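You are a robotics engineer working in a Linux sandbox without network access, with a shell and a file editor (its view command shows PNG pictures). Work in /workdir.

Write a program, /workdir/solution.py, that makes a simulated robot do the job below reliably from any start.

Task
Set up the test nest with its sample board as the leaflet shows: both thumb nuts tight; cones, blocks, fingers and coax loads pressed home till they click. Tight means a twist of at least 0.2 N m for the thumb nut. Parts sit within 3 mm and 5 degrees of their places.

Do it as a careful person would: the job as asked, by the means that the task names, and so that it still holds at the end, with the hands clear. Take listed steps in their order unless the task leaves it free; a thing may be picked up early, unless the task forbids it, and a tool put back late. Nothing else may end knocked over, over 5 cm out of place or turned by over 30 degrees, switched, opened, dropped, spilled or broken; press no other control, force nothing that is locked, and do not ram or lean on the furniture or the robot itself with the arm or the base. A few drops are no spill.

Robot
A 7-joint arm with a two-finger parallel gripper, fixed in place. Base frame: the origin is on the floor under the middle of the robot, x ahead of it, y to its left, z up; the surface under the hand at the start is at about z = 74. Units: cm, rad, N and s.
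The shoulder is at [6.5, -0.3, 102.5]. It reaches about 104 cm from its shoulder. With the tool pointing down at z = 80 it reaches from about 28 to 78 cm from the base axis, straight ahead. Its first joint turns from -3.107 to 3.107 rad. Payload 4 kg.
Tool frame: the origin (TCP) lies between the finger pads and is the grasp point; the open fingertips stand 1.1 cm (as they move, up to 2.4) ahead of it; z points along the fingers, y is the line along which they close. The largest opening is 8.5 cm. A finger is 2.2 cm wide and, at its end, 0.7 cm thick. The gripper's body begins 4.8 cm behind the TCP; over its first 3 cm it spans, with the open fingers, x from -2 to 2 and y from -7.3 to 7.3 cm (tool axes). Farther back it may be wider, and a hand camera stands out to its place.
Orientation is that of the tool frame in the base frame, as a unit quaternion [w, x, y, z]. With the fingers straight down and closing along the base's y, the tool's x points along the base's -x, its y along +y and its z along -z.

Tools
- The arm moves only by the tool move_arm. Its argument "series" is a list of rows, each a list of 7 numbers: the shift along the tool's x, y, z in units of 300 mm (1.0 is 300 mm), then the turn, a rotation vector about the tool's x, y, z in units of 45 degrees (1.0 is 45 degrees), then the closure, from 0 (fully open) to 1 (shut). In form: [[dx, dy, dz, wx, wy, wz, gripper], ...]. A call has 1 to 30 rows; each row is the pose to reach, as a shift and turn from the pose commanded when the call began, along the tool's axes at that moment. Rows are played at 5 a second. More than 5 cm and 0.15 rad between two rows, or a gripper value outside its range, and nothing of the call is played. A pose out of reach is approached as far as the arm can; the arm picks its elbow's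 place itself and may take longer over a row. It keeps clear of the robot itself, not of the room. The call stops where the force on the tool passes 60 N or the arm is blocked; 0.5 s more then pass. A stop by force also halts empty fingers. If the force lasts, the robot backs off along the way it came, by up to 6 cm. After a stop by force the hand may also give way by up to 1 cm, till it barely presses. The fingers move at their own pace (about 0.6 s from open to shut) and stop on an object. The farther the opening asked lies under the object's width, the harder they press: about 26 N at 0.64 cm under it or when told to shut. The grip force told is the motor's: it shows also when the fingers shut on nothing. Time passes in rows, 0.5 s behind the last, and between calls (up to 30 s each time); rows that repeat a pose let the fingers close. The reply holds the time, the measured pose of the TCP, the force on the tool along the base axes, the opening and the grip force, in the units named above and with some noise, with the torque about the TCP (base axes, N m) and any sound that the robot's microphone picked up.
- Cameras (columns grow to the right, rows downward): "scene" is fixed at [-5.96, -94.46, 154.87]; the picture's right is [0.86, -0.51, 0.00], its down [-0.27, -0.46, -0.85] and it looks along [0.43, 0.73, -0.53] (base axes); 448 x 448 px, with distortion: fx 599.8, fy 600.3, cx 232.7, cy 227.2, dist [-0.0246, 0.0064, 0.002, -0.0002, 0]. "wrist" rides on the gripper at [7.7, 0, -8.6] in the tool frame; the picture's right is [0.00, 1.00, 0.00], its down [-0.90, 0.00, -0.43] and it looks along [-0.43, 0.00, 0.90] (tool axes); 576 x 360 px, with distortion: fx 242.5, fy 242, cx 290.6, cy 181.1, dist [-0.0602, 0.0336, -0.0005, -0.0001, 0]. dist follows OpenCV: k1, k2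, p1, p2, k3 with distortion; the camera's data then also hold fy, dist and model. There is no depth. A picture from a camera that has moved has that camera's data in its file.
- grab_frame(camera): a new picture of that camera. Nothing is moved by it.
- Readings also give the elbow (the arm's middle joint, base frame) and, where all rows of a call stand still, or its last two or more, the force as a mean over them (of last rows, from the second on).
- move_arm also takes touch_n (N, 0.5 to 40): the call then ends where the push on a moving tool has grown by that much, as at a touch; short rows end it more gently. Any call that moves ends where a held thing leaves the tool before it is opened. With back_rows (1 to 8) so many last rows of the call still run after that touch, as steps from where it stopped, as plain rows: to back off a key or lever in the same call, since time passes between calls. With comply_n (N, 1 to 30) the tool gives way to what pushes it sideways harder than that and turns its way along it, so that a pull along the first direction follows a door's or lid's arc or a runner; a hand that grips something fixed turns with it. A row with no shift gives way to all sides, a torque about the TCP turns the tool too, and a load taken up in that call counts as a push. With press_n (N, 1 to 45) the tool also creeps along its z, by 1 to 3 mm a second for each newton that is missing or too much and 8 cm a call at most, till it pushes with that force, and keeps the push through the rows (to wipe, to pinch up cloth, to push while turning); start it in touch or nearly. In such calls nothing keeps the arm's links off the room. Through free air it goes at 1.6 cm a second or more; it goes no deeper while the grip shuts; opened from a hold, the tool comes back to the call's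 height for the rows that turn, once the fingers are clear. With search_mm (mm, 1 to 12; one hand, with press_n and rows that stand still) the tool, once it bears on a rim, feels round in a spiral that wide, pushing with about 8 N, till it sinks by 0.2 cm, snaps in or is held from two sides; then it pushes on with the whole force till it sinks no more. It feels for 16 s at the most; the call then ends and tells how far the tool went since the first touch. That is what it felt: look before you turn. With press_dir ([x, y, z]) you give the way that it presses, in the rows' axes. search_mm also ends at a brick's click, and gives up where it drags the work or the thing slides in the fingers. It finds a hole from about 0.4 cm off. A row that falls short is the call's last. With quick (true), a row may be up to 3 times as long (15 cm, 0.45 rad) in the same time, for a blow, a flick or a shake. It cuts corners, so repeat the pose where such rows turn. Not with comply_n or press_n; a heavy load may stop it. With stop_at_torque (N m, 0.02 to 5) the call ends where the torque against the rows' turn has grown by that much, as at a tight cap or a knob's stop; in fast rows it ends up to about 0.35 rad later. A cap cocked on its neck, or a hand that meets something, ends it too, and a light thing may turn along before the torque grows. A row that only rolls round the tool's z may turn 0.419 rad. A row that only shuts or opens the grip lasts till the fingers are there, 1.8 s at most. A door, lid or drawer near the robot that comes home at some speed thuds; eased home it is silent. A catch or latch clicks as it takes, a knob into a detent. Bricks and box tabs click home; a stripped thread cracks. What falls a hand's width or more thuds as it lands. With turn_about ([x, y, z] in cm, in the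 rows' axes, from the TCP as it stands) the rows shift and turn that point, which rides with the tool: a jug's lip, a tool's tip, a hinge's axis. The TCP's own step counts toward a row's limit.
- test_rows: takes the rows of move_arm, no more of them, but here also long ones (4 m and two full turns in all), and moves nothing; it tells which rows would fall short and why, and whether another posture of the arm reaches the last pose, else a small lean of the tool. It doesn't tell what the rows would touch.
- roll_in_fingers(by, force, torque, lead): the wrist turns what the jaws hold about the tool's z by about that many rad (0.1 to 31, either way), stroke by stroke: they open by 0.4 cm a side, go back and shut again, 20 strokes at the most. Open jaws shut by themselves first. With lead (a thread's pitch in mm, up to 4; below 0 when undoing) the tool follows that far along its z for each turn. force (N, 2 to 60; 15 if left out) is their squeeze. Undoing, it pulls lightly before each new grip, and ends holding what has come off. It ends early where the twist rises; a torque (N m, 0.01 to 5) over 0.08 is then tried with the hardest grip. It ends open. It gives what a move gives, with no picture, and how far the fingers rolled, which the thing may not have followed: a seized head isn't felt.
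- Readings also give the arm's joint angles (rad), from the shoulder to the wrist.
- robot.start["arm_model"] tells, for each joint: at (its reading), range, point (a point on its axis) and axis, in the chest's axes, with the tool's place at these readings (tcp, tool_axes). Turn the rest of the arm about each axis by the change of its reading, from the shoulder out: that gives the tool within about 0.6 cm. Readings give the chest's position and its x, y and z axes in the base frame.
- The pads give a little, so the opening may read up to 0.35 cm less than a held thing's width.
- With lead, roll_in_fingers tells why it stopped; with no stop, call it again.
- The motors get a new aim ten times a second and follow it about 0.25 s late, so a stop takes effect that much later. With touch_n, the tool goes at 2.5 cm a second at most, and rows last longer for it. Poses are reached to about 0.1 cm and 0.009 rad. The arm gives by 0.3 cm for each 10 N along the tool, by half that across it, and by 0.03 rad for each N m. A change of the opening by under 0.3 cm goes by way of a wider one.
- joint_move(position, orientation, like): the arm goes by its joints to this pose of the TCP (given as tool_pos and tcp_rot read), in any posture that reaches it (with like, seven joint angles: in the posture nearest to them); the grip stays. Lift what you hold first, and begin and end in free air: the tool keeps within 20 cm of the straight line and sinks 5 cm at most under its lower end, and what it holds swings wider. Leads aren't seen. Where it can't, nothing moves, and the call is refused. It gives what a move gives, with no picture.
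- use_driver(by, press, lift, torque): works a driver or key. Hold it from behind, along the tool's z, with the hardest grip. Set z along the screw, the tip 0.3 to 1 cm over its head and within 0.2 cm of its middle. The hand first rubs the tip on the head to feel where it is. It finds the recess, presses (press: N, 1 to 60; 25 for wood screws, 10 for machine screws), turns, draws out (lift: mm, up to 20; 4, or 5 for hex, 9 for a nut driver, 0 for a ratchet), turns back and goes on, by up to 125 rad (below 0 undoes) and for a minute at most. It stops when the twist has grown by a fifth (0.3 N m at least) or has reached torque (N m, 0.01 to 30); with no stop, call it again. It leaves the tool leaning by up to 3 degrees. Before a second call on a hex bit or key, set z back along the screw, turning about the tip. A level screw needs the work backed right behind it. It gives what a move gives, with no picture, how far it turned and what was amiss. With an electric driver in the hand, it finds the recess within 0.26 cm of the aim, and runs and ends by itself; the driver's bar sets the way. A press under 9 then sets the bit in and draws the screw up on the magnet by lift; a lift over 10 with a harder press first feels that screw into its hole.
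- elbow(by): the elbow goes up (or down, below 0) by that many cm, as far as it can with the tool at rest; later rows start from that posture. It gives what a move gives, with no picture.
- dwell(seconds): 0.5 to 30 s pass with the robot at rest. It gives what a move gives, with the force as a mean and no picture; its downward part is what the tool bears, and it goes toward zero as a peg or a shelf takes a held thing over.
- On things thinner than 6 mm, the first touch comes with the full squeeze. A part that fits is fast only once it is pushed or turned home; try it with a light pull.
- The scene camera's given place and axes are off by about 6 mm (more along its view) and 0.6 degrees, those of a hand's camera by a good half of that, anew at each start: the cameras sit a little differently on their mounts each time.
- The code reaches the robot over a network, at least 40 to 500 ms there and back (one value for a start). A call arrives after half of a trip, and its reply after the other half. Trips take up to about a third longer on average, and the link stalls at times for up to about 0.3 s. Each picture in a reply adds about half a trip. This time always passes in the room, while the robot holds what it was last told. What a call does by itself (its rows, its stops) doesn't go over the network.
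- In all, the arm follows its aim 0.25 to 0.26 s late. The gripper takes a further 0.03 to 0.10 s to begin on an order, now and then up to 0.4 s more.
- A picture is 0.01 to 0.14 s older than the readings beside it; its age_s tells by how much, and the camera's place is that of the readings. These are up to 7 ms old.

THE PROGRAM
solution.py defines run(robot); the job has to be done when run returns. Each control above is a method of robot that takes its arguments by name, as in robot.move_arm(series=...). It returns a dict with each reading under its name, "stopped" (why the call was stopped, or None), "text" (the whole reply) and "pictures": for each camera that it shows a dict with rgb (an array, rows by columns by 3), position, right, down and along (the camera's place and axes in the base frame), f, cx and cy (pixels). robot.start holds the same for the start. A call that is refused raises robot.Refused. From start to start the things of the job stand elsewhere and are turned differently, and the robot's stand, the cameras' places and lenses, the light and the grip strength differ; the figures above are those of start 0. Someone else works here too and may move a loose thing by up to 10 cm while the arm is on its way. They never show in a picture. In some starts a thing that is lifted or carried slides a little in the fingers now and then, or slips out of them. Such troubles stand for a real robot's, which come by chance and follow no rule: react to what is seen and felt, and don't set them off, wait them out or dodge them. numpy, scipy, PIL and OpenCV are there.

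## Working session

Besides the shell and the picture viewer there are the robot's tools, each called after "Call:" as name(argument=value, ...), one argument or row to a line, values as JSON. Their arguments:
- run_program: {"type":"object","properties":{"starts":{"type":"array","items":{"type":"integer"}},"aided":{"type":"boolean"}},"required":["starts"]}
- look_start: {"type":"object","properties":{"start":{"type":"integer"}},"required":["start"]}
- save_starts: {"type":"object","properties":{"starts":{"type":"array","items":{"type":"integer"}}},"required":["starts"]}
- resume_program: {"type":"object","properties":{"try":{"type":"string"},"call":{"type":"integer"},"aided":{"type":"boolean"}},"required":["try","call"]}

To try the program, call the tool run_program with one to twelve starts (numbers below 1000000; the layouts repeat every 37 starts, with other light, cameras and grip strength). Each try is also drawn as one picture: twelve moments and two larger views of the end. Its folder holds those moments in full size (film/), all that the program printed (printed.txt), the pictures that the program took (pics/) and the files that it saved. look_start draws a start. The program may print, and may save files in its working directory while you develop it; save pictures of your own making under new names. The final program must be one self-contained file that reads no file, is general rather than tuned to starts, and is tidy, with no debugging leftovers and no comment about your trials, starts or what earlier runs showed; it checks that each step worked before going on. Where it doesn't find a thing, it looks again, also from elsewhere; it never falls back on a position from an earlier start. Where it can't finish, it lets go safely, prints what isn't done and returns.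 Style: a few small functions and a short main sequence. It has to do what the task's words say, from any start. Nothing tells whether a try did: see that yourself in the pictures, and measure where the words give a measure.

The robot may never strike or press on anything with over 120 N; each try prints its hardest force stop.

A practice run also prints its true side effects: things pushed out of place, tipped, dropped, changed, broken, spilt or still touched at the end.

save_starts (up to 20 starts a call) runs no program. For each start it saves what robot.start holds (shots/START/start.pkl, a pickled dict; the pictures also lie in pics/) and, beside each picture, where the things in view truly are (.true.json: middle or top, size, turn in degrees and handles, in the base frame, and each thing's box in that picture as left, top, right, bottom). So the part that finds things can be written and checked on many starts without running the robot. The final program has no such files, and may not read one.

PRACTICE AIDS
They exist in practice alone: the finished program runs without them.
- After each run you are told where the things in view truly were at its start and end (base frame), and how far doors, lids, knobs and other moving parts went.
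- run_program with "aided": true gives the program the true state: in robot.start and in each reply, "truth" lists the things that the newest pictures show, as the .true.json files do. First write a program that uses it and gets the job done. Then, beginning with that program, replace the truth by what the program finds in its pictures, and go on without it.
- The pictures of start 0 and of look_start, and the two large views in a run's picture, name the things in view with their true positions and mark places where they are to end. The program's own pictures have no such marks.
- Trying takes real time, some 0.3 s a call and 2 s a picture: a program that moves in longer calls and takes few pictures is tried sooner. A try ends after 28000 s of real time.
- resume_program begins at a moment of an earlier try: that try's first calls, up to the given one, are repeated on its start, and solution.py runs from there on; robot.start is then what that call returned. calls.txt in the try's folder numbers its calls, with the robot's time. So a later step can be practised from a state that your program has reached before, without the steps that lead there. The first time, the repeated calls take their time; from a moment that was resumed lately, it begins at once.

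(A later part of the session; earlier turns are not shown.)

```bash
cd /workdir && ls runs/024_start85 | grep -v pkl; ls runs/024_start85/film; grep -n -E "finger|snap|pop" runs/024_start85/log.txt | tail -60; tail -5 runs/024_start85/calls.txt; cat dev/debug.py
```

```text
calls.txt
film.png
log.txt
printed.txt
solution.py
trace.txt
14:  search [-0.01  0.02  0.33] [ 0.6 -0.8  1.6] 1.35 ['the tool went since the first touch: [0.0, 0.01, -0.45]', 'heard: snap', 'stopped in row 8: it sank and bears again, or is held from two sides; the commanded pose is now the measured o']
26:  press 20 [0.05 0.02 0.1 ] [-3.3 -0.6 19. ] 1.34 ['heard: snap']
38:  press 20 [-0.06  0.06 -0.04] [-7.1 -2.9 20.1] 1.38 ['heard: snap']
50:  press 20 [-0.03  0.02 -0.03] [-4.4 -2.5 19.3] 1.36 ['heard: snap']
61:  bear [-0.01  0.04  0.  ] [-1.7  0.1  4.5] 2.78 ['heard: snap']
72:  bear [0.02 0.07 0.  ] [-2.3 -0.2  4.7] 2.83 ['heard: snap']
83:  bear [-0.05  0.06 -0.  ] [-1.8 -1.   3.9] 2.79 ['heard: snap']
94:  bear [ 0.01  0.09 -0.01] [-1.   2.5  6.3] 2.79 ['heard: snap']
162:  roll [0.1  0.01 0.48] [-0.3  0.  -0.4] 4.12 ['fingers rolled: 15.708', 'strokes: 6']
163:  roll [0.1  0.06 0.26] [-0.6 -0.2  0.5] 4.12 ['fingers rolled: 15.708', 'strokes: 6']
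164:  roll [0.08 0.01 0.24] [ 0.  -0.3  0.5] 4.12 ['fingers rolled: 6.51', 'strokes: 5', 'stopped: the twist at the wrist rose to the torque asked for']
177:  roll [0.06 0.04 0.57] [ 0.   0.4 -0.3] 3.87 ['fingers rolled: 16.581', 'strokes: 6']
178:  roll [0.02 0.02 0.21] [-0.2  0.7  0.4] 3.87 ['fingers rolled: 15.708', 'strokes: 6']
179:  roll [0.03 0.01 0.24] [0.9 0.8 0.6] 3.87 ['fingers rolled: 5.847', 'strokes: 5', 'stopped: the twist at the wrist rose to the torque asked for']
181:finger staging 0.65 0.00 up -0.00 0.00 t=1090.5 137.92
182:  see finger 1 0.76 [ 0.09 -0.03 -0.  ] 0.31
184:  see finger 1 0.74 [-0.04 -0.09 -0.  ] 0.35
190:finger direct 3.53 0.68 pitch 45.00 t=1135.4 139.56
191:  see finger 1 0.77 [ 0.06 -0.14 -0.  ] 0.19
193:  see finger 1 0.72 [ 0.   -0.02 -0.  ] 0.27
202:finger staging 0.51 0.00 up -0.00 0.00 t=1198.3 149.07
203:  see finger 1 0.76 [ 0.03 -0.02 -0.  ] 0.47
205:  see finger 1 0.71 [-0.02 -0.05 -0.  ] 0.02
211:finger direct 3.50 0.68 pitch 45.00 t=1242.1 150.54
212:  see finger 1 0.76 [-0.08  0.    0.  ] 0.09
214:  see finger 1 0.77 [0.02 0.11 0.  ] 0.55
221:  bear [-0.01  0.03  0.56] [ 0.  -0.4  3.9] 1.30 ['heard: pop']
223:finger staging 0.45 0.00 up 0.00 0.00 t=1292.7 155.43
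224:  see finger 1 0.77 [ 0.05 -0.02 -0.  ] 0.32
226:  see finger 1 0.73 [-0.05 -0.05 -0.  ] 0.05
232:finger direct 3.58 0.68 pitch 45.00 t=1319.6 156.49
233:  see finger 1 0.76 [ 0.01 -0.05 -0.  ] 0.02
235:  see finger 1 0.72 [-0.07 -0.02 -0.  ] 0.81
244:finger staging 0.47 0.00 up -0.00 0.00 t=1373.2 162.17
245:  see finger 1 0.78 [ 0.09  0.01 -0.  ] 0.36
247:  see finger 1 0.71 [-0.04 -0.04 -0.  ] 0.39
253:finger direct 3.54 0.68 pitch 45.00 t=1405.3 163.25
254:  see finger 1 0.79 [-0.01 -0.07 -0.  ] 0.13
256:  see finger 1 0.72 [-0.07  0.01 -0.  ] 0.23
276:  press 20 [-0.04 -0.   -0.08] [-5.6 -2.4 19.7] 1.45 ['heard: snap']
288:  press 20 [-0.03  0.01 -0.06] [-4.8 -2.  18.2] 1.34 ['heard: snap']
598 1521.8 s move_arm
599 1523.7 s move_arm
600 1525.0 s move_arm
601 1526.2 s move_arm
602 1529.2 s move_arm


import pickle, time, os
np.set_printoptions(precision=2, suppress=True, linewidth=250)
_LOG, _N = [], [0, 0]
def log(*a):
    line = ' '.join(str('%.2f' % x if isinstance(x, (float, np.floating)) else x) for x in a)
    _LOG.append(line); open('log.txt', 'a').write(line + '\n')
def keep(name, views, things):
    _N[0] += 1; log('  [%03d_%s]' % (_N[0], name))
    pickle.dump(dict(views=[{k: v for k, v in view.__dict__.items() if k not in ('tones', 'paints')} for view in views],
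                     things=[(t.kind.name, t.pose, t.score, t.askew, t.done) for t in things]), open('%03d_%s.pkl' % (_N[0], name), 'wb'))
def sounds(arm):
    return [line[:110] for line in arm.text.split('\n') if not line.startswith(('time', 'tool_pos', 'tcp_rot', 'wrist_f', 'moment', 'grip', 'joint', 'elbow', 'chest', 'mean f'))]
def clock(arm): return 't=' + arm.text.split('\n')[0].split()[-1]
def trace(arm):
    open('trace.txt', 'a').write(' | '.join(l for l in arm.text.split('\n') if not l.startswith(('chest', 'elbow', 'joints allow'))) + '\n')
def summary(work, todo):
    bad = [l[:70] for l in _LOG if l.startswith(('MISHAP', '  File', 'Hopeless'))]
    print('left', len(todo), todo[0].kind.name if todo else '', 'cpu', round(time.process_time()), 'seeks', sum('seek ' in l for l in _LOG), len(bad), bad[:3], _LOG[-1][-150:] if todo else '')
def state(work, label):
    arm = work.arm
    log('  ' + label, arm.pose[:3, 3] - (work.plan.target @ work.plan.grasp)[:3, 3], arm.force, arm.opening, sounds(arm))
_TRUTH = []
def truth(kind):
    word = kind.name.split()[-1]
    return 'TRUE', [(t['centre'], t.get('tilt')) for t in _TRUTH if word in t['name']]
_init = Arm.__init__
def _init2(self, robot):
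    grab = robot.grab_frame
    class R:
        def __getattr__(s, n): return getattr(robot, n)
        def grab_frame(s, **k):
            r = grab(**k); new = r.get('truth') or []
            new = new['things'] if isinstance(new, dict) else new
            names = {t['name'] for t in new}
            _TRUTH[:] = new + [t for t in _TRUTH if t['name'] not in names]
            return r
    _init(self, R())
Arm.__init__ = _init2ls: cannot access 'runs/024_start85/film': No such file or directory
```

View /workdir/runs/024_start85/film.png

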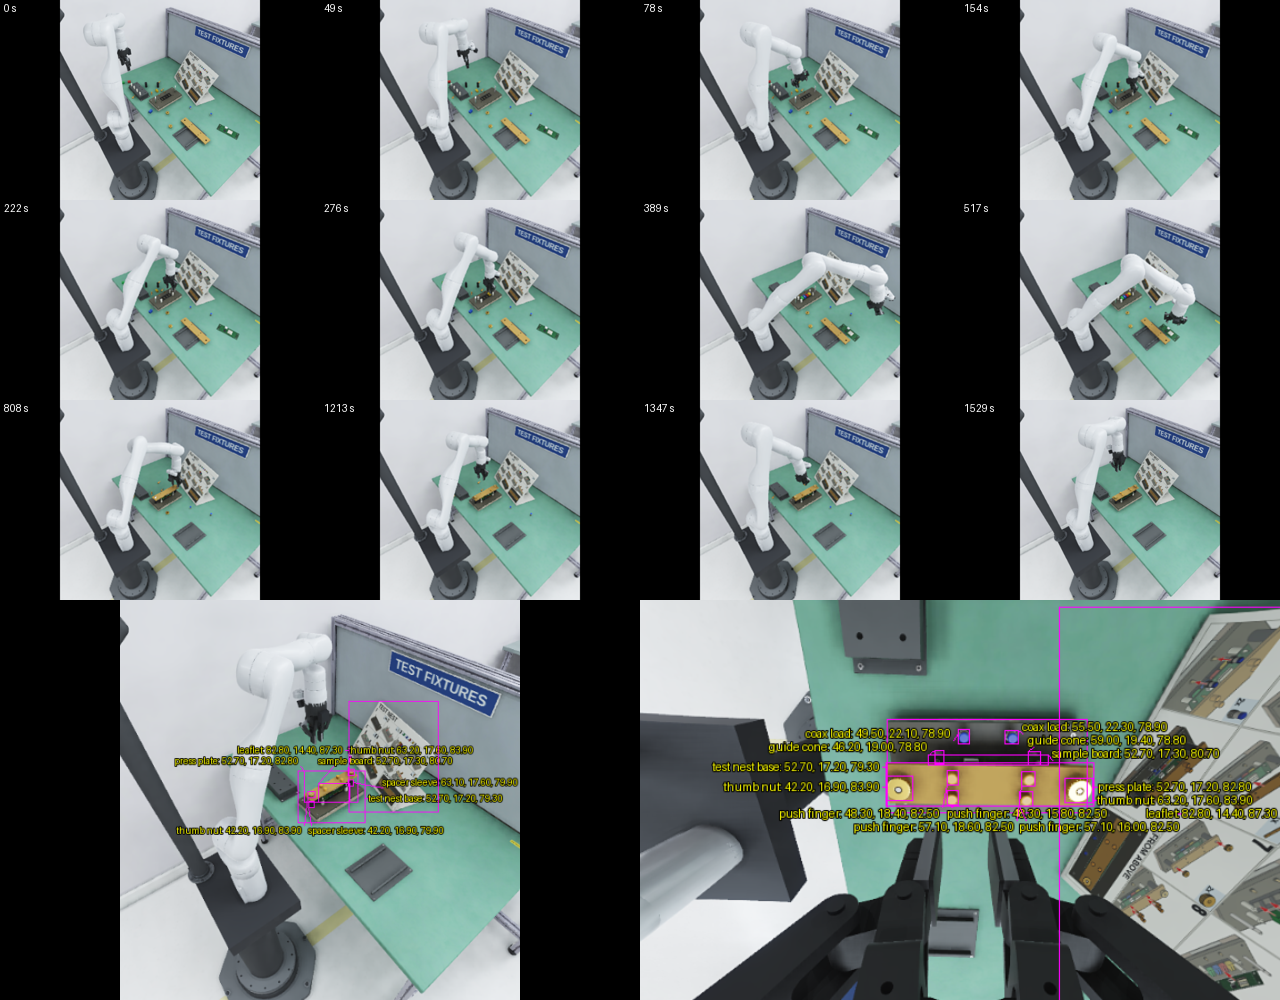

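```bash
cd /workdir && grep -n "heard" runs/024_start85/trace.txt | sed -E 's/\| (tcp_rot|moment|joint angles|gripper_force)[^|]*//g' | cut -c1-220; echo; sed -n 214,232p runs/024_start85/log.txt | cut -c1-200; grep -ho "heard: [^|]*" runs/02[1-4]*/trace.txt | sort | uniq -c
```

```text
40:time: 140.4 | tool_pos: [58.91, 15.49, 81.22] | wrist_force: [0.6, -0.8, 1.6] | mean force: [-1.27, -0.83, 7.42] | grip_width: 1.35 | the tool went since the first touch: [0.0, 0.01, -0.45] | heard: snap | stopped in 
55:time: 176.6 | tool_pos: [46.24, 15.06, 80.98] | wrist_force: [-3.3, -0.6, 19.0] | mean force: [-3.08, -0.85, 16.26] | grip_width: 1.34 | heard: snap
70:time: 212.7 | tool_pos: [58.95, 19.45, 80.85] | wrist_force: [-7.1, -2.9, 20.1] | mean force: [-5.57, -2.12, 15.89] | grip_width: 1.38 | heard: snap
85:time: 246.3 | tool_pos: [46.17, 19.09, 80.8] | wrist_force: [-4.4, -2.5, 19.3] | mean force: [-3.71, -2.14, 16.14] | grip_width: 1.36 | heard: snap
99:time: 271.8 | tool_pos: [56.4, 17.37, 80.61] | wrist_force: [-1.7, 0.1, 4.5] | mean force: [-1.05, -0.25, 2.5] | grip_width: 2.78 | heard: snap
113:time: 298.9 | tool_pos: [53.96, 17.28, 80.63] | wrist_force: [-2.3, -0.2, 4.7] | mean force: [-0.91, -0.03, 2.5] | grip_width: 2.83 | heard: snap
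129:time: 330.8 | tool_pos: [51.35, 17.25, 80.71] | wrist_force: [-1.8, -1.0, 3.9] | mean force: [-1.12, -0.14, 2.79] | grip_width: 2.79 | heard: snap
143:time: 360.1 | tool_pos: [48.86, 17.14, 80.7] | wrist_force: [-1.0, 2.5, 6.3] | mean force: [-0.13, 2.31, 2.15] | grip_width: 2.79 | heard: snap
320:time: 1195.1 | tool_pos: [57.14, 15.98, 86.98] | wrist_force: [0.2, -0.7, 5.0] | mean force: [-0.01, -0.14, 1.97] | grip_width: 0.02 | heard: snap
353:time: 1276.4 | tool_pos: [49.23, 17.51, 85.66] | wrist_force: [0.0, -0.4, 3.9] | mean force: [-0.11, 0.11, 1.97] | grip_width: 1.3 | heard: pop
359:time: 1289.5 | tool_pos: [48.33, 15.76, 86.97] | wrist_force: [-1.5, -0.6, 6.0] | mean force: [-0.51, -0.22, 2.13] | grip_width: 0.01 | heard: snap
397:time: 1370.0 | tool_pos: [57.04, 18.57, 87.0] | wrist_force: [-1.7, -0.8, 4.8] | mean force: [-0.48, -0.23, 1.87] | grip_width: 0.01 | heard: snap
436:time: 1455.2 | tool_pos: [48.28, 18.32, 86.97] | wrist_force: [-0.8, 0.2, 3.6] | mean force: [-0.18, 0.07, 1.79] | grip_width: 0.0 | heard: snap
450:time: 1488.3 | tool_pos: [55.49, 22.26, 80.18] | wrist_force: [-5.6, -2.4, 19.7] | mean force: [-5.05, -2.48, 15.51] | grip_width: 1.45 | heard: snap
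465:time: 1521.8 | tool_pos: [49.49, 22.07, 80.16] | wrist_force: [-4.8, -2.0, 18.2] | mean force: [-4.3, -2.47, 15.6] | grip_width: 1.34 | heard: snap

  see finger 1 0.77 [0.02 0.11 0.  ] 0.55
  [074_see]
  gripped 1.30 1.38 [-0.    0.01  0.  ] [ 0.6 -0.2  0.1]
  see plate 1 0.97 [0.04 0.04 0.  ] 0.01
  [075_see]
  hold 0.88 1.02 [-0.    0.03  0.03] [-0.09 -1.39  0.08] 1.30
  [076_hold]
  bear [-0.01  0.03  0.56] [ 0.  -0.4  3.9] 1.30 ['heard: pop']
  top [ 0.   -0.03  0.01] [-0.6  0.1  1.2] True
finger staging 0.45 0.00 up 0.00 0.00 t=1292.7 155.43
  see finger 1 0.77 [ 0.05 -0.02 -0.  ] 0.32
  [077_see]
  see finger 1 0.73 [-0.05 -0.05 -0.  ] 0.05
  [078_see]
  gripped 1.36 1.38 [0.   0.03 0.  ] [-0.1 -1.  -0.6]
  hold 0.73 2.11 [ 0.02  0.06 -0.03] [0.   3.08 0.09] 1.36
  [079_hold]
  put [0.05 0.01 0.01] [-0.6 -0.3  4.1]
finger direct 3.58 0.68 pitch 45.00 t=1319.6 156.49
      5 heard: pop
      1 heard: pop 
    463 heard: snap
     12 heard: snap 
     23 heard: thud
      7 heard: thud 
      1 heard: thud, thud
```

```bash
cd /workdir && for f in runs/0[12]*/trace.txt; do p=$(grep -c "pop" $f); if [ $p -gt 0 ]; then echo "== $f snaps $(grep -o snap $f | wc -l) pops $p"; grep -n -B2 -A3 "pop" $f | sed -E 's/\| (tcp_rot|moment|joint angles|gripper_force|mean force)[^|]*//g' | cut -c1-200; fi; done
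```

```text
== runs/019_start4/trace.txt snaps 15 pops 1
130-time: 302.8 | tool_pos: [46.55, -3.75, 81.45] | wrist_force: [0.2, -0.3, -0.5] | grip_width: 2.82 
131-time: 305.4 | tool_pos: [46.52, -3.77, 80.64] | wrist_force: [-2.5, 1.3, 4.8] | grip_width: 2.82 | heard: snap
132:time: 307.2 | tool_pos: [46.55, -3.8, 80.62] | wrist_force: [-0.7, 1.3, 2.4] | grip_width: 2.82 | heard: pop
133-time: 308.4 | tool_pos: [46.56, -3.77, 80.53] | wrist_force: [-0.3, -0.2, 0.3] | grip_width: 3.56 | heard: snap
134-time: 309.9 | tool_pos: [46.58, -3.76, 83.59] | wrist_force: [-0.6, -0.6, 0.4] | grip_width: 3.56 
135-time: 311.2 | tool_pos: [46.6, -3.73, 83.61] | wrist_force: [-0.5, 0.1, 0.6] | grip_width: 5.91 
== runs/020_start13/trace.txt snaps 7 pops 2
240-time: 683.8 | tool_pos: [49.18, 8.76, 88.76] | wrist_force: [-1.0, 0.0, -0.6] | grip_width: 2.82 
241-time: 684.8 | tool_pos: [49.3, 8.86, 82.73] | wrist_force: [-1.2, -0.1, -0.6] | grip_width: 2.82 
242:time: 686.4 | tool_pos: [48.95, 8.95, 81.51] | wrist_force: [0.6, -0.1, 3.8] | grip_width: 2.82 | heard: pop
243-time: 689.0 | tool_pos: [48.96, 8.97, 81.5] | wrist_force: [-0.3, -1.3, 6.1] | grip_width: 2.82 
244-time: 705.8 | tool_pos: [49.75, 8.56, 81.41] | wrist_force: [1.4, -1.1, 7.4] | grip_width: 2.82 | the tool went since the first touch: [0.79, -0.4, -0.1]
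245-time: 707.0 | tool_pos: [49.71, 8.58, 81.41] | wrist_force: [1.7, -1.3, 7.5] | grip_width: 2.82 
--
254-time: 728.6 | tool_pos: [48.56, 9.09, 80.79] | wrist_force: [2.8, -0.7, 0.8] | grip_width: 2.82 
255-time: 731.2 | tool_pos: [48.57, 9.1, 80.77] | wrist_force: [0.4, -1.6, 5.9] | grip_width: 2.82 
256:time: 747.9 | tool_pos: [48.28, 9.26, 80.8] | wrist_force: [-1.6, 3.2, 7.4] | grip_width: 2.82 | the tool went since the first touch: [-0.28, 0.15, 0.0] | heard: pop
257-time: 749.1 | tool_pos: [48.28, 9.26, 80.8] | wrist_force: [-1.9, 1.2, 5.8] | grip_width: 2.82 
258-time: 750.5 | tool_pos: [48.2, 9.11, 82.55] | wrist_force: [-0.3, 0.0, -0.4] | grip_width: 2.82 
259-time: 751.8 | tool_pos: [48.14, 9.14, 88.46] | wrist_force: [0.4, 0.0, 0.0] | grip_width: 2.82 
== runs/020_start17/trace.txt snaps 9 pops 2
79-time: 315.5 | tool_pos: [53.44, 4.39, 80.8] | wrist_force: [-0.3, -1.1, 0.9] | grip_width: 2.5 
80-time: 316.9 | tool_pos: [53.41, 4.39, 80.82] | wrist_force: [-1.1, 0.4, 0.0] | grip_width: 1.35 
81:time: 319.3 | tool_pos: [53.32, 4.46, 82.85] | wrist_force: [-0.9, -0.6, -0.2] | grip_width: 1.35 | heard: pop
82-time: 321.3 | tool_pos: [53.4, 4.43, 83.41] | wrist_force: [0.4, 0.4, -0.4] | grip_width: 1.35 
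83-time: 323.8 | tool_pos: [53.4, 4.52, 82.1] | wrist_force: [-0.7, 0.5, 0.2] | grip_width: 1.35 
84-time: 327.0 | tool_pos: [53.41, 4.4, 81.29] | wrist_force: [-1.7, -1.6, 5.6] | grip_width: 1.35 
--
186-time: 556.4 | tool_pos: [52.25, 7.54, 82.55] | wrist_force: [0.4, 0.0, 0.8] | grip_width: 6.0 
187-time: 558.6 | tool_pos: [52.33, 7.5, 83.33] | wrist_force: [-2.7, -1.8, 13.4] | grip_width: 0.33 
188:time: 561.0 | tool_pos: [52.25, 7.57, 83.31] | wrist_force: [0.0, -0.3, -0.1] | grip_width: 3.46 | heard: pop
189-time: 562.7 | tool_pos: [52.09, 7.48, 85.7] | wrist_force: [-0.1, 0.8, 0.4] | grip_width: 3.46 
190-time: 564.4 | tool_pos: [52.3, 7.46, 94.82] | wrist_force: [0.3, 0.0, -0.7] | grip_width: 3.46 
191-time: 568.4 | tool_pos: [51.52, 7.29, 94.87] | wrist_force: [0.2, -1.0, 0.1] | grip_width: 3.46 
== runs/020_start23/trace.txt snaps 7 pops 1
323-time: 1038.0 | tool_pos: [46.43, 2.14, 81.62] | wrist_force: [-1.1, -0.3, 0.1] | grip_width: 3.87 
324-time: 1039.4 | tool_pos: [46.61, 2.13, 81.71] | wrist_force: [2.0, 0.4, 1.1] | grip_width: 2.82 
325:time: 1041.1 | tool_pos: [46.44, 2.15, 83.81] | wrist_force: [0.1, -0.1, 0.4] | grip_width: 2.82 | heard: pop
326-time: 1042.8 | tool_pos: [46.38, 2.13, 89.9] | wrist_force: [-0.2, 0.0, -0.5] | grip_width: 2.82 
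327-time: 1048.6 | tool_pos: [44.14, 4.88, 89.89] | wrist_force: [-0.3, 0.2, 0.0] | grip_width: 2.82 
328-time: 1053.4 | tool_pos: [46.65, 0.03, 83.07] | wrist_force: [0.2, 0.0, 0.5] | grip_width: 2.82 
== runs/023_start50/trace.txt snaps 14 pops 1
867-time: 4299.4 | tool_pos: [44.64, 8.52, 89.49] | wrist_force: [-0.2, -0.3, 0.2] | grip_width: 1.33 
868-time: 4303.2 | tool_pos: [44.62, 8.54, 88.32] | wrist_force: [0.7, -0.5, -0.4] | grip_width: 1.33 
869:time: 4309.0 | tool_pos: [44.63, 8.52, 85.68] | wrist_force: [-0.3, -0.1, 4.6] | grip_width: 1.33 | heard: pop
870-time: 4311.6 | tool_pos: [44.63, 8.52, 85.68] | wrist_force: [-0.2, 0.2, -1.0] | grip_width: 2.13 
871-time: 4313.9 | tool_pos: [45.53, 6.68, 87.67] | wrist_force: [0.7, -0.7, -0.3] | grip_width: 2.13 
872-time: 4316.2 | tool_pos: [45.54, 6.7, 87.68] | wrist_force: [0.7, -0.2, 0.1] | grip_width: 0.0 
== runs/024_start76/trace.txt snaps 18 pops 4
208-time: 628.3 | tool_pos: [57.14, 12.57, 81.5] | wrist_force: [0.2, 0.3, -0.5] | grip_width: 2.82 
209-time: 631.0 | tool_pos: [57.15, 12.6, 80.62] | wrist_force: [-2.2, -0.4, 6.3] | grip_width: 2.82 | heard: snap
210:time: 632.9 | tool_pos: [57.15, 12.6, 80.6] | wrist_force: [-0.5, -0.3, 2.9] | grip_width: 2.82 | heard: pop
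211-time: 634.2 | tool_pos: [57.14, 12.57, 80.5] | wrist_force: [0.4, -0.4, -0.3] | grip_width: 3.48 | heard: snap
212-time: 635.9 | tool_pos: [57.09, 12.54, 83.44] | wrist_force: [0.7, -0.4, -1.2] | grip_width: 3.48 
213-time: 637.3 | tool_pos: [57.08, 12.54, 83.42] | wrist_force: [0.0, -0.4, 0.1] | grip_width: 6.3 
--
510-time: 1747.5 | tool_pos: [61.97, 11.37, 81.61] | wrist_force: [0.0, 0.1, 0.1] | grip_width: 1.24 | the tool went since the first touch: [-0.35, -0.13, -0.49] | heard: snap | stopped in row 8: it s
511-time: 1749.0 | tool_pos: [61.97, 11.38, 81.61] | wrist_force: [-0.8, 0.8, -0.5] | grip_width: 1.24 
512:time: 1750.4 | tool_pos: [62.1, 11.36, 82.28] | wrist_force: [0.3, -0.8, 5.7] | grip_width: 1.24 | heard: pop | stopped in row 4: the force on the tool changed by as much as was asked; the command
513-time: 1751.5 | tool_pos: [61.9, 11.35, 82.24] | wrist_force: [0.1, 0.0, -0.2] | grip_width: 1.2 
514-time: 1753.7 | tool_pos: [62.11, 11.5, 81.87] | wrist_force: [-3.9, -0.6, 6.5] | grip_width: 1.2 
515-time: 1756.8 | tool_pos: [62.11, 11.5, 81.87] | wrist_force: [-2.4, 0.3, 5.2] | grip_width: 1.2 
516-time: 1768.2 | tool_pos: [61.99, 11.56, 81.4] | wrist_force: [0.1, -0.4, 0.2] | grip_width: 1.2 | the tool went since the first touch: [-0.13, 0.07, -0.47] | heard: snap | stopped in row 8: it san
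517-time: 1769.6 | tool_pos: [61.99, 11.56, 81.4] | wrist_force: [-0.6, -1.0, 0.6] | grip_width: 1.2 
518:time: 1771.2 | tool_pos: [61.98, 11.56, 83.38] | wrist_force: [-0.6, -0.4, -0.9] | grip_width: 1.2 | heard: pop
519-time: 1772.4 | tool_pos: [62.17, 11.44, 82.64] | wrist_force: [0.2, 0.4, -0.2] | grip_width: 1.2 
520-time: 1774.4 | tool_pos: [62.33, 11.45, 82.13] | wrist_force: [-1.3, -0.6, 10.8] | grip_width: 1.2 
521-time: 1777.5 | tool_pos: [62.33, 11.46, 82.13] | wrist_force: [0.6, 0.3, 4.7] | grip_width: 1.2 
522-time: 1789.6 | tool_pos: [62.1, 11.42, 81.2] | wrist_force: [0.5, 0.5, -1.0] | grip_width: 1.23 | the tool went since the first touch: [-0.21, -0.05, -0.93] | heard: snap | stopped in row 8: it sa
523-time: 1791.0 | tool_pos: [62.1, 11.42, 81.21] | wrist_force: [0.3, 0.9, -1.4] | grip_width: 1.23 
524:time: 1792.7 | tool_pos: [62.19, 11.34, 83.31] | wrist_force: [-0.4, 0.8, 0.2] | grip_width: 1.18 | heard: pop
525-time: 1797.2 | tool_pos: [50.52, -40.52, 81.43] | wrist_force: [-0.5, 0.5, 0.4] | grip_width: 1.18 
526-time: 1798.5 | tool_pos: [50.42, -40.44, 79.91] | wrist_force: [0.7, -0.3, 0.0] | grip_width: 1.18 
527-time: 1803.2 | tool_pos: [50.44, -40.44, 77.48] | wrist_force: [-1.7, 0.7, 3.8] | grip_width: 1.18 
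== runs/024_start85/trace.txt snaps 14 pops 1
351-time: 1270.5 | tool_pos: [49.17, 17.39, 89.48] | wrist_force: [0.5, 0.2, 0.1] | grip_width: 1.3 
352-time: 1271.8 | tool_pos: [49.26, 17.49, 88.31] | wrist_force: [-0.5, -0.5, -0.6] | grip_width: 1.3 
353:time: 1276.4 | tool_pos: [49.23, 17.51, 85.66] | wrist_force: [0.0, -0.4, 3.9] | grip_width: 1.3 | heard: pop
354-time: 1278.2 | tool_pos: [49.22, 17.51, 85.67] | wrist_force: [-0.2, 0.1, 0.1] | grip_width: 2.08 
355-time: 1279.7 | tool_pos: [50.24, 19.37, 87.58] | wrist_force: [-0.1, 0.1, -0.5] | grip_width: 2.08 
356-time: 1281.0 | tool_pos: [50.29, 19.33, 87.6] | wrist_force: [-0.1, 0.3, -0.3] | grip_width: 0.01 
== runs/025_start85/trace.txt snaps 0 pops 3
31-time: 1571.7 | tool_pos: [57.12, 15.94, 85.88] | wrist_force: [-0.3, -0.5, 0.5] | grip_width: 2.6 
32-time: 1573.0 | tool_pos: [57.15, 16.03, 85.87] | wrist_force: [-1.6, -0.1, -0.2] | grip_width: 1.34 
33:time: 1573.9 | tool_pos: [57.18, 16.01, 86.12] | wrist_force: [0.2, -0.4, 0.6] | grip_width: 1.34 | heard: pop
34-time: 1574.7 | tool_pos: [57.16, 16.02, 86.16] | wrist_force: [0.1, -0.8, 0.4] | grip_width: 1.34 
35-time: 1575.6 | tool_pos: [57.16, 16.04, 86.28] | wrist_force: [0.1, 0.1, 0.8] | grip_width: 1.34 
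36-time: 1576.6 | tool_pos: [57.16, 16.02, 86.41] | wrist_force: [0.0, -0.1, 1.2] | grip_width: 1.34 
--
41-time: 1582.7 | tool_pos: [48.3, 15.74, 87.95] | wrist_force: [-0.2, 0.2, -0.6] | grip_width: 2.62 
42-time: 1584.4 | tool_pos: [48.32, 15.78, 85.9] | wrist_force: [0.4, -0.5, -0.2] | grip_width: 2.62 
43:time: 1585.9 | tool_pos: [48.32, 15.78, 85.89] | wrist_force: [-0.5, 0.6, -0.2] | grip_width: 0.04 | heard: pop
44-time: 1586.8 | tool_pos: [48.29, 15.76, 86.03] | wrist_force: [-0.1, 0.6, 0.1] | grip_width: 0.04 
45-time: 1587.7 | tool_pos: [48.31, 15.75, 86.13] | wrist_force: [0.0, -0.3, 0.4] | grip_width: 0.04 
46-time: 1588.5 | tool_pos: [48.26, 15.76, 86.3] | wrist_force: [0.0, -0.4, 1.3] | grip_width: 0.04 
--
56-time: 1601.3 | tool_pos: [57.07, 18.74, 86.22] | wrist_force: [1.5, 3.2, -0.5] | grip_width: 1.31 
57-time: 1602.2 | tool_pos: [57.07, 18.74, 86.22] | wrist_force: [0.8, 4.4, -1.8] | grip_width: 1.31 
58:time: 1603.1 | tool_pos: [57.06, 18.68, 86.47] | wrist_force: [-0.1, 2.3, -0.7] | grip_width: 1.31 | heard: pop
59-time: 1604.4 | tool_pos: [57.04, 18.55, 86.48] | wrist_force: [-0.6, 0.5, -0.2] | grip_width: 2.61 
60-time: 1606.6 | tool_pos: [57.12, 18.59, 90.42] | wrist_force: [-0.7, 0.2, 0.4] | grip_width: 2.61 
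61-time: 1607.7 | tool_pos: [57.12, 18.59, 90.44] | wrist_force: [-0.6, -0.6, 0.5] | grip_width: 2.61 
```

```bash
cd /workdir && grep -n "heard" runs/023_start50/trace.txt | sed -E 's/\| (tcp_rot|moment|joint angles|gripper_force|mean force)[^|]*//g' | cut -c1-160; echo; grep -n -E "^finger|bear|top|search|MISHAP|see plate" runs/023_start50/log.txt | tail -42 | cut -c1-170; sed -n 866,870p runs/023_start50/trace.txt | cut -c1-330; sed -n 351,354p runs/024_start85/trace.txt | cut -c1-330
```

```text
38:time: 149.6 | tool_pos: [43.57, 14.33, 80.87] | wrist_force: [-5.0, -1.3, 19.4] | grip_width: 1.35 | heard: snap
53:time: 194.0 | tool_pos: [54.62, 7.97, 80.81] | wrist_force: [-6.6, -0.8, 19.5] | grip_width: 1.4 | heard: snap
68:time: 233.1 | tool_pos: [41.57, 10.87, 80.8] | wrist_force: [-5.9, -3.0, 20.2] | grip_width: 1.34 | heard: snap
151:time: 520.6 | tool_pos: [52.78, 4.2, 83.5] | wrist_force: [-2.2, 0.0, 20.4] | grip_width: 0.0 | heard: snap
181:time: 595.2 | tool_pos: [44.76, 11.15, 80.63] | wrist_force: [-2.2, 2.2, 2.1] | grip_width: 2.8 | heard: snap
316:time: 1181.2 | tool_pos: [46.97, 9.83, 80.66] | wrist_force: [-1.6, 1.1, 4.6] | grip_width: 2.79 | heard: snap
330:time: 1209.5 | tool_pos: [49.01, 8.65, 80.63] | wrist_force: [-2.6, 1.9, 5.6] | grip_width: 2.8 | heard: snap
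357:time: 1263.9 | tool_pos: [51.21, 7.33, 88.73] | wrist_force: [0.3, 0.2, 0.6] | grip_width: 6.01 | heard: thud
414:time: 1531.7 | tool_pos: [51.22, 7.31, 80.68] | wrist_force: [-2.6, 1.4, 3.9] | grip_width: 2.8 | heard: snap
799:time: 4020.9 | tool_pos: [44.96, 12.52, 86.99] | wrist_force: [-2.0, -0.4, 5.4] | grip_width: 0.0 | heard: snap
836:time: 4167.7 | tool_pos: [52.59, 8.05, 86.97] | wrist_force: [0.2, -0.1, 3.8] | grip_width: 0.0 | heard: snap
869:time: 4309.0 | tool_pos: [44.63, 8.52, 85.68] | wrist_force: [-0.3, -0.1, 4.6] | grip_width: 1.33 | heard: pop
875:time: 4327.2 | tool_pos: [43.67, 10.22, 86.98] | wrist_force: [-0.9, 0.0, 5.0] | grip_width: 0.0 | heard: snap
939:time: 4675.3 | tool_pos: [51.26, 5.78, 86.98] | wrist_force: [-0.4, 0.0, 3.9] | grip_width: 0.02 | heard: snap
994:time: 5046.9 | tool_pos: [42.74, 6.29, 82.82] | wrist_force: [0.7, 0.6, 0.2] | grip_width: 5.92 | heard: thud
1131:time: 5978.0 | tool_pos: [42.89, 6.34, 80.16] | wrist_force: [-4.3, -1.5, 19.0] | grip_width: 1.43 | heard: snap
1180:time: 6149.1 | tool_pos: [48.11, 3.34, 80.17] | wrist_force: [-7.6, -0.3, 18.7] | grip_width: 1.46 | heard: snap

271:  bear [-0.04  0.01 -0.  ] [-1.7 -0.2  4.4] 2.14 []
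284:  bear [0.02 0.04 7.34] [-1.2 -0.7  5.3] 2.05 []
285:  search [0.04 0.08 2.92] [ 1.5  0.2 -1. ] 2.05 ['the tool went since the first touch: [0.01, 0.07, -4.41]', 'stopped in row 8: it sank and bears again, or is held fr
289:  see plate 1 0.61 [-0.02  0.11  0.  ] 0.00
291:  see plate 1 0.78 [-0.05 -0.05  0.  ] 0.00
295:MISHAP dropped t=2559.8 [48.06  9.08 87.87] 5.97
302:  see plate 3 0.72 [-0.02  0.   -0.02] 3.19
304:  see plate 1 0.79 [ 0.01 -0.04 -0.  ] 0.08
311:  bear [ 0.03 -0.02  0.07] [-0.8  0.1  5.2] 5.02 []
322:  bear [-0.04  0.02  0.76] [-2.5 -0.8  4.9] 2.70 []
325:  roll [0.   0.04 0.19] [-0.1  0.2  0.4] 3.89 ['fingers rolled: 5.411', 'strokes: 4', 'stopped: the twist at the wrist rose to the torque asked for']
326:  top [ 0.03  0.03 -0.03] [-1.9 -0.7  5.3] True
334:MISHAP dropped t=3052.3 [57.22  3.93 88.83] 5.96
372:  bear [0.06 0.03 0.73] [1.  0.  5.2] 2.71 []
375:  roll [0.09 0.04 0.06] [ 0.6 -0.4  0.3] 3.89 ['fingers rolled: 5.847', 'strokes: 5', 'stopped: the twist at the wrist rose to the torque asked for']
376:  top [ 0.02 -0.06 -0.03] [-1.1  0.3  6.1] True
377:finger staging 1.10 0.00 up -0.00 0.00 t=3733.2 1241.79
386:finger direct 3.50 0.68 pitch 45.00 t=3804.4 1244.79
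393:MISHAP dropped t=3842.7 [59.97 21.31 93.97] 5.94
399:finger direct 3.48 0.68 pitch 45.00 t=3920.9 1254.66
405:  see plate 1 0.75 [ 0.14 -0.04  0.  ] 0.09
409:  bear [ 0.02 -0.01  2.81] [1.3 0.  4.8] 1.34 []
410:  search [-0.22 -0.24  0.44] [-0.5 -0.2  0.9] 1.34 ['the tool went since the first touch: [-0.21, -0.22, -2.35]', 'stopped in row 8: it sank and bears again, or is he
411:  top [-0.03  0.03  0.03] [-0.7 -0.7  2.2] True
412:finger staging 0.41 0.00 up -0.00 0.00 t=4026.1 1275.14
421:finger direct 3.50 0.68 pitch 45.00 t=4094.1 1278.83
427:  see plate 1 0.81 [-0.06  0.01  0.  ] 0.06
431:  bear [ 0.04 -0.02  0.54] [0.3 0.2 4.8] 1.33 []
432:  top [ 0.01 -0.07  0.02] [-0.2 -0.2  3.2] True
433:finger staging 0.56 0.00 up -0.00 0.00 t=4172.9 1295.37
442:finger direct 3.52 0.68 pitch 45.00 t=4239.4 1298.33
448:  see plate 1 0.85 [ 0.01 -0.01  0.  ] 0.02
452:  bear [ 0.05 -0.03  0.55] [-0.3 -0.1  4.6] 1.33 ['heard: pop']
453:  top [ 0.03 -0.03  0.03] [-0.6 -0.7  0.6] True
460:finger staging 1.56 0.00 up -0.28 0.00 t=4442.9 1339.42
473:finger direct 3.51 0.68 pitch 45.00 t=4596.4 1350.41
479:  see plate 1 0.81 [ 0.03 -0.    0.  ] 0.02
483:  bear [0.04 0.01 0.55] [-1.  -0.4  6.4] 1.34 []
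484:  top [ 0.03 -0.01  0.02] [-0.3  0.   2.1] True
504:MISHAP dropped t=5046.9 [42.74  6.29 82.82] 5.92
551:  bear [ 0.04 -0.01  0.6 ] [-1.  -1.   4.2] 1.43 []
581:  bear [-0.11  0.02  0.64] [-1.6 -1.   3.1] 1.46 []
time: 4292.6 | tool_pos: [45.64, 8.79, 93.82] | tcp_rot: [-0.019, 0.979, 0.105, 0.174] | wrist_force: [0.8, -0.3, -1.0] | moment: [0.02, -0.03, -0.01] | grip_width: 1.33 | gripper_force: 32.8 | joint angles: [0.166, 0.161, -0.058, 2.149, 0.024, 0.482, -0.028]
time: 4299.4 | tool_pos: [44.64, 8.52, 89.49] | tcp_rot: [-0.196, 0.798, -0.465, -0.33] | wrist_force: [-0.2, -0.3, 0.2] | moment: [-0.02, -0.02, -0.01] | grip_width: 1.33 | gripper_force: 32.8 | joint angles: [-0.129, 0.738, 0.136, 1.625, -0.63, 1.443, -0.496]
time: 4303.2 | tool_pos: [44.62, 8.54, 88.32] | tcp_rot: [-0.194, 0.798, -0.464, -0.331] | wrist_force: [0.7, -0.5, -0.4] | moment: [0.02, 0.0, -0.02] | grip_width: 1.33 | gripper_force: 32.9 | joint angles: [-0.129, 0.757, 0.134, 1.632, -0.634, 1.422, -0.483]
time: 4309.0 | tool_pos: [44.63, 8.52, 85.68] | tcp_rot: [-0.195, 0.799, -0.464, -0.33] | wrist_force: [-0.3, -0.1, 4.6] | mean force: [0.11, -0.14, 1.67] | moment: [0.07, 0.01, -0.01] | grip_width: 1.33 | gripper_force: 32.7 | joint angles: [-0.134, 0.806, 0.127, 1.644, -0.644, 1.374, -0.445] | heard: pop
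time: 4311.6 | tool_pos: [44.63, 8.52, 85.68] | tcp_rot: [-0.193, 0.799, -0.464, -0.33] | wrist_force: [-0.2, 0.2, -1.0] | mean force: [0.15, -0.12, -0.02] | moment: [0.0, -0.03, -0.01] | grip_width: 2.13 | gripper_force: 0.0 | joint angles: [-0.133, 0.805, 0.129, 1.644, -0.642, 1.372, -0.447]
time: 1270.5 | tool_pos: [49.17, 17.39, 89.48] | tcp_rot: [0.199, 0.794, 0.472, -0.329] | wrist_force: [0.5, 0.2, 0.1] | moment: [0.05, 0.01, -0.01] | grip_width: 1.3 | gripper_force: 37.8 | joint angles: [0.593, 1.035, -0.016, 0.951, 0.36, 1.869, 0.443]
time: 1271.8 | tool_pos: [49.26, 17.49, 88.31] | tcp_rot: [0.198, 0.794, 0.472, -0.328] | wrist_force: [-0.5, -0.5, -0.6] | moment: [0.01, -0.01, -0.01] | grip_width: 1.3 | gripper_force: 38.9 | joint angles: [0.593, 1.052, -0.016, 0.953, 0.356, 1.85, 0.436]
time: 1276.4 | tool_pos: [49.23, 17.51, 85.66] | tcp_rot: [0.198, 0.794, 0.471, -0.329] | wrist_force: [0.0, -0.4, 3.9] | mean force: [-0.11, 0.11, 1.97] | moment: [-0.03, 0.12, 0.04] | grip_width: 1.3 | gripper_force: 38.7 | joint angles: [0.593, 1.087, -0.017, 0.967, 0.353, 1.808, 0.419] | heard: pop
time: 1278.2 | tool_pos: [49.22, 17.51, 85.67] | tcp_rot: [0.198, 0.794, 0.472, -0.329] | wrist_force: [-0.2, 0.1, 0.1] | mean force: [0.0, -0.04, 0.34] | moment: [0.02, 0.01, 0.03] | grip_width: 2.08 | gripper_force: 0.0 | joint angles: [0.593, 1.086, -0.017, 0.969, 0.353, 1.805, 0.419]
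```

```bash
cd /workdir && sed -n 118,232p src/70_planning.py; cat src/40_kinematics.py
```

```text
def across(z0, z1, width, floor=-9.0):
    return Grip(shift(0, 0, (z0 + z1) / 2), width, (0, (z1 - z0) / 2), floor)


def endwise(z0, z1):
    return Grip(shift(0, 0, (z0 + z1) / 2) @ turn(HALF / 2 * X), z1 - z0, (0.05, 0.05), fits=False)


GRIPS = {CONE: [across(0.4, 2.7, 1.4, 0.35), across(1.3, 2.5, 1.4, 0.35), endwise(-1, 3.8)],
         BLOCK: [Grip(shift(0, 0, 1.5), 2.8, (0.9, 0.6), 0.85),
                 Grip(shift(0, 0, 1.06), 2.8, (0.7, 0.8), fits=False),
                 Grip(shift(0, 0, 1.06) @ SIDEWAYS, 1.8, (0.8, 0.8), fits=False),
                 replace(endwise(0, 2.6), half=(0.5, 0.9))],
         BOARD: [Grip(shift(-1.4, 0, 0.5) @ spin, 3.2, (0.8, 0.2), 0.24) for spin in (UPRIGHT, SIDEWAYS)],
         SLEEVE: [across(2.5, 5, 2.18, 2.2), endwise(0, 5)],
         PLATE: [Grip(shift(x, 0, 0.4), 5.02, (0.8, 0.4), -0.5, x == 0) for x in (0, 3, 6)],
         NUT: [across(0.55, 1.5, 2.76, 0.3)],
         FINGER: [across(0, 1.37, 1.38, -1.2), endwise(-2.9, 1.37)],
         LOAD: [across(0.2, 1.05, 1.44, 0.15), replace(across(1.2, 2.33, 1.23), fits=False), endwise(0, 2.33)]}
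OFFSETS = np.array(list(itertools.product(np.arange(-1.2, 1.21, 0.1), [0], np.arange(-0.3, 2.01, 0.05))))
CONTACT = np.array(list(itertools.product(np.linspace(-1, 1, 5), [0], np.linspace(-1, 1, 9))))
ANY_PITCH = range(-165, 181, 15)
FINGERTIP_GAP, RELEASE_GAP = 0.1, 0.35
# Tweaks of a grasp for tight places: a shift along the pads, a rise over the bench, a skew about the upright.
PLAIN = [(0, 0, 0)]
SHIFTED = [(-0.5, 0, 0), (0.5, 0, 0), (-0.8, 0, 0), (0.8, 0, 0), (0, 0.3, 0)]
SKEWED = [(side, rise, skew) for skew in (-0.25, 0.25, -0.5, 0.5) for side, rise, _ in PLAIN + SHIFTED[2:]]


def spins(kind):
    return [turn(angle * Z) for angle in np.arange(0, FULL - 1e-6, kind.period or FULL / 24)]


def is_steep(tool):
    return tool[2, 2] < -0.45 and abs(tool[2, 1]) < 0.45


def levelled(thing):
    """A thing's pose; a round one that does not stand is turned about its axis till its y is level."""
    T = thing.pose
    return T if thing.kind.period or abs(T[2, 2]) > 0.97 else T @ turn(heading(T[2]) * Z)


def reachable(*poses):
    return all(joints_for(T) is not None for T in poses)


def seat_in_pads(grip, attitude, side, floors):
    """Shifts the tool till its pads cover a grip best; gives the grasp and the share that is covered.

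    The fingertips stay above the floors, each an upward direction in the thing's frame and a height along it.
    """
    offsets = OFFSETS[np.abs(OFFSETS[:, 0] - side) < 0.05] if side else OFFSETS
    frame = grip.frame @ attitude
    tips = carry(frame, offsets[:, None] + [(a, b * (grip.width / 2 + 1.2), 0) for a, b in corners(1.1, 1)])
    offsets = offsets[np.all([(tips @ up).min(1) > height - 1e-6 for up, height in floors], 0)]
    if not len(offsets):
        return frame, 0.0
    x, _, z = np.moveaxis(CONTACT * (grip.half[0], 0, grip.half[1]) @ attitude[:3, :3] - offsets[:, None], 2, 0)
    cover = (np.clip((1.05 - np.abs(x)) / 0.25, 0, 1) * np.clip((-z - 0.05) / 0.25, 0, 1)).mean(1)
    best = np.argmax(cover - 0.08 * np.abs(offsets[:, 0]) - 0.03 * np.abs(offsets[:, 2] - 0.9))
    return frame @ shift(offsets[best] - fingertip(grip.width) * Z), cover[best]


def floor_ahead(shape, grip, pointing, rest):
    """The floor that the fingertips will meet in the nest, or where the thing is put down in a given rest."""
    if rest is None or shape is BOARD:
        return Z, 0.25 if shape is FINGER and pointing[2] < -0.95 else grip.floor
    up = rest[2, :3]
    if abs(up[2]) < 0.5:
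        up = -unit(pointing * (np.abs(up) if shape is BLOCK else (1, 1, 0)))
    return up, (shape.skin @ up).min() + FINGERTIP_GAP


def ways_to_take(thing, room, pitches, rest=None, tweaks=PLAIN):
    """Yields plans for taking a thing to its seat or to a rest, with the tool at one of these angles to its grip."""
    grips = [grip for grip in GRIPS[thing.shape] if grip.fits or rest is not None]
    pitches = [pitch for pitch in pitches if pitch >= 0 or thing.kind.period]
    for grip, spin, pitch, roll, (side, rise, skew) in itertools.product(
            grips, spins(thing.kind), np.radians(pitches), (0, HALF), tweaks):
        source = turn(skew * Z, carry(thing.pose, grip.frame[:3, 3])) @ levelled(thing) @ spin
        attitude = turn(pitch * Y) @ DOWN @ turn(roll * Z)
        tool, pointing = source @ grip.frame @ attitude, (grip.frame @ attitude)[:3, 2]
        if not is_steep(tool) or tool[2, 0] < -0.45:
            continue
        ahead = floor_ahead(thing.shape, grip, pointing, rest)
        if pointing @ ahead[0] > -0.45 or joints_for(backed(tool, 1.5), 0.1) is None:
            continue
        bench = source[2, :3], BENCH + FINGERTIP_GAP + rise - source[2, 3]
        grasp, cover = seat_in_pads(grip, attitude, side, [bench, ahead])
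        tool = source @ grasp
        if cover < (0.4 if rest is None else 0.25) or not reachable(tool, backed(tool, 6), lifted(tool, 2)):
            continue
        repeats = sum(np.less(apart(tool, T), (0.6, 0.5)).all() for T in room.tried)
        if repeats > 1:
            continue
        skin = carry(inv(tool), thing.skin)
        span = 2 * np.abs(skin[np.abs(skin[:, 0]) < 1.2, 1]).max() if skew else grip.width
        awkward = 2 * abs(skew) + 3 * abs(tool[2, 1]) * (abs(source[2, 2]) < 0.5) + 1.5 * (1 + tool[2, 2])
        awkward += 0.5 * (not thing.kind.period and not grip.fits) + 0.1 * abs(grip.frame[0, 3]) + repeats
        for gap in 0.55, 0.3:
            free = min(room.clearance(backed(tool, by), span + 2 * gap) for by in (0, 2, 6))
            if free > 0.12:
                cost = 1 - cover + 0.25 / free + 2 * (0.55 - gap) + awkward
                yield Plan(grasp, grip.width, span + 2 * gap, source, cost)
                break


def ways_to_leave(plan, kind, goal, floor, stroke, room):
    """Yields (cost, target, short) for each way of bringing a held thing down to a goal over a given stroke."""
    opening = plan.width + 2 * RELEASE_GAP
    for spin in spins(kind):
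        tool = goal @ spin @ plan.grasp
        if not is_steep(tool):


# ---------------------------------------------------------------- the arm's reach and the hand's shape

SHOULDER = np.array([6.0, 0.0, 102.5])
UPPER_ARM, FOREARM, HAND_LENGTH = 42.1, 31.45, 30.95
JOINT_ROOM = np.array([[-2.6, 2.6], [-0.6, 1.9], [-1, 1], [0.22, 2.47], [-1.9, 1.9], [0.13, 1.92], [-2.75, 2.75]])
DOWN = turn(np.pi * X)
FULL_OPENING = 8.54


def joints_for(T, spare=0.0):
    """The joint angles that reach a pose with the elbow up, or None; spare is how far they may leave their room."""
    wrist = T[:3, 3] - HAND_LENGTH * T[:3, 2] - SHOULDER
    span = norm(wrist)
    cosine = (span ** 2 - UPPER_ARM ** 2 - FOREARM ** 2) / (2 * UPPER_ARM * FOREARM)
    if abs(cosine) > 1:
        return None
    swing, bend = heading(wrist), np.arccos(cosine)
    lean = np.arccos(wrist[2] / span) - np.arctan2(FOREARM * np.sin(bend), UPPER_ARM + FOREARM * cosine)
    M = (turn(swing * Z) @ turn((lean + bend) * Y)).T[:3, :3] @ T[:3, :3]
    twist, flex, roll = heading(M[:, 2]), np.arccos(np.clip(M[2, 2], -1, 1)), np.arctan2(-M[2, 1], M[2, 0])
    q = np.array([swing, lean, 0, bend, -twist, flex, -roll])
    return q if ((q > JOINT_ROOM[:, 0] - spare) & (q < JOINT_ROOM[:, 1] + spare)).all() else None


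def pose_for(q):
    return (shift(SHOULDER) @ turn(q[0] * Z) @ turn(q[1] * Y) @ shift(UPPER_ARM * Z) @ turn(q[3] * Y)
            @ shift(FOREARM * Z) @ turn(-q[4] * Z) @ turn(q[5] * Y) @ turn((np.pi - q[6]) * Z) @ shift(HAND_LENGTH * Z))


def fingertip(opening):
    """How far the fingertips stand ahead of the TCP."""
    return np.interp(opening, (0, 1.3, 2.1, 3.4, 4.5, 5.55, 6.8, 7.7, 8.54),
                     (2.39, 2.45, 2.43, 2.33, 2.18, 1.99, 1.68, 1.41, 1.1))


def hand_boxes(opening, margin=0.0):
    """The hand as boxes in the tool frame; the margin is added to all but the fingers."""
    half, tip = opening / 2, fingertip(opening)
    finger = np.array([(-1.1, 1.1, half, half + 0.75, tip - 3.8, tip),
                       (-0.8, 0.8, half + 0.7, half + 1.35, tip - 4.2, tip - 0.6),
                       (-1.45, 1.45, half - 0.1, half + 1.7, tip - 5.3, tip - 3.7),
                       (-1.45, 1.45, half, half + 3.3, tip - 6.5, tip - 4.4)])
    body = np.array([(-2, 2, -max(half + 4, 5.5), max(half + 4, 5.5), -7.0, tip - 5.8),
                     (-2, 2, -7.4, 7.4, -10, -6.5), (-3.9, 3.9, -3.9, 3.9, -21, -10.2),
                     (-5.5, -3, -2.5, 2.5, -12.4, -8.6), (3, 7.9, -4.7, 4.7, -17.2, -14.1),
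                     (6.4, 9.9, -1.4, 1.4, -12, -8.6), (3, 7, -1, 1, -13.3, -10.6), (-5, 5, -5, 5, -36, -21)])
    body += margin * np.tile([-1, 1], 3)
    return np.vstack([finger, finger[:, [0, 1, 3, 2, 4, 5]] * (1, 1, -1, -1, 1, 1), body]).reshape(-1, 3, 2)
```

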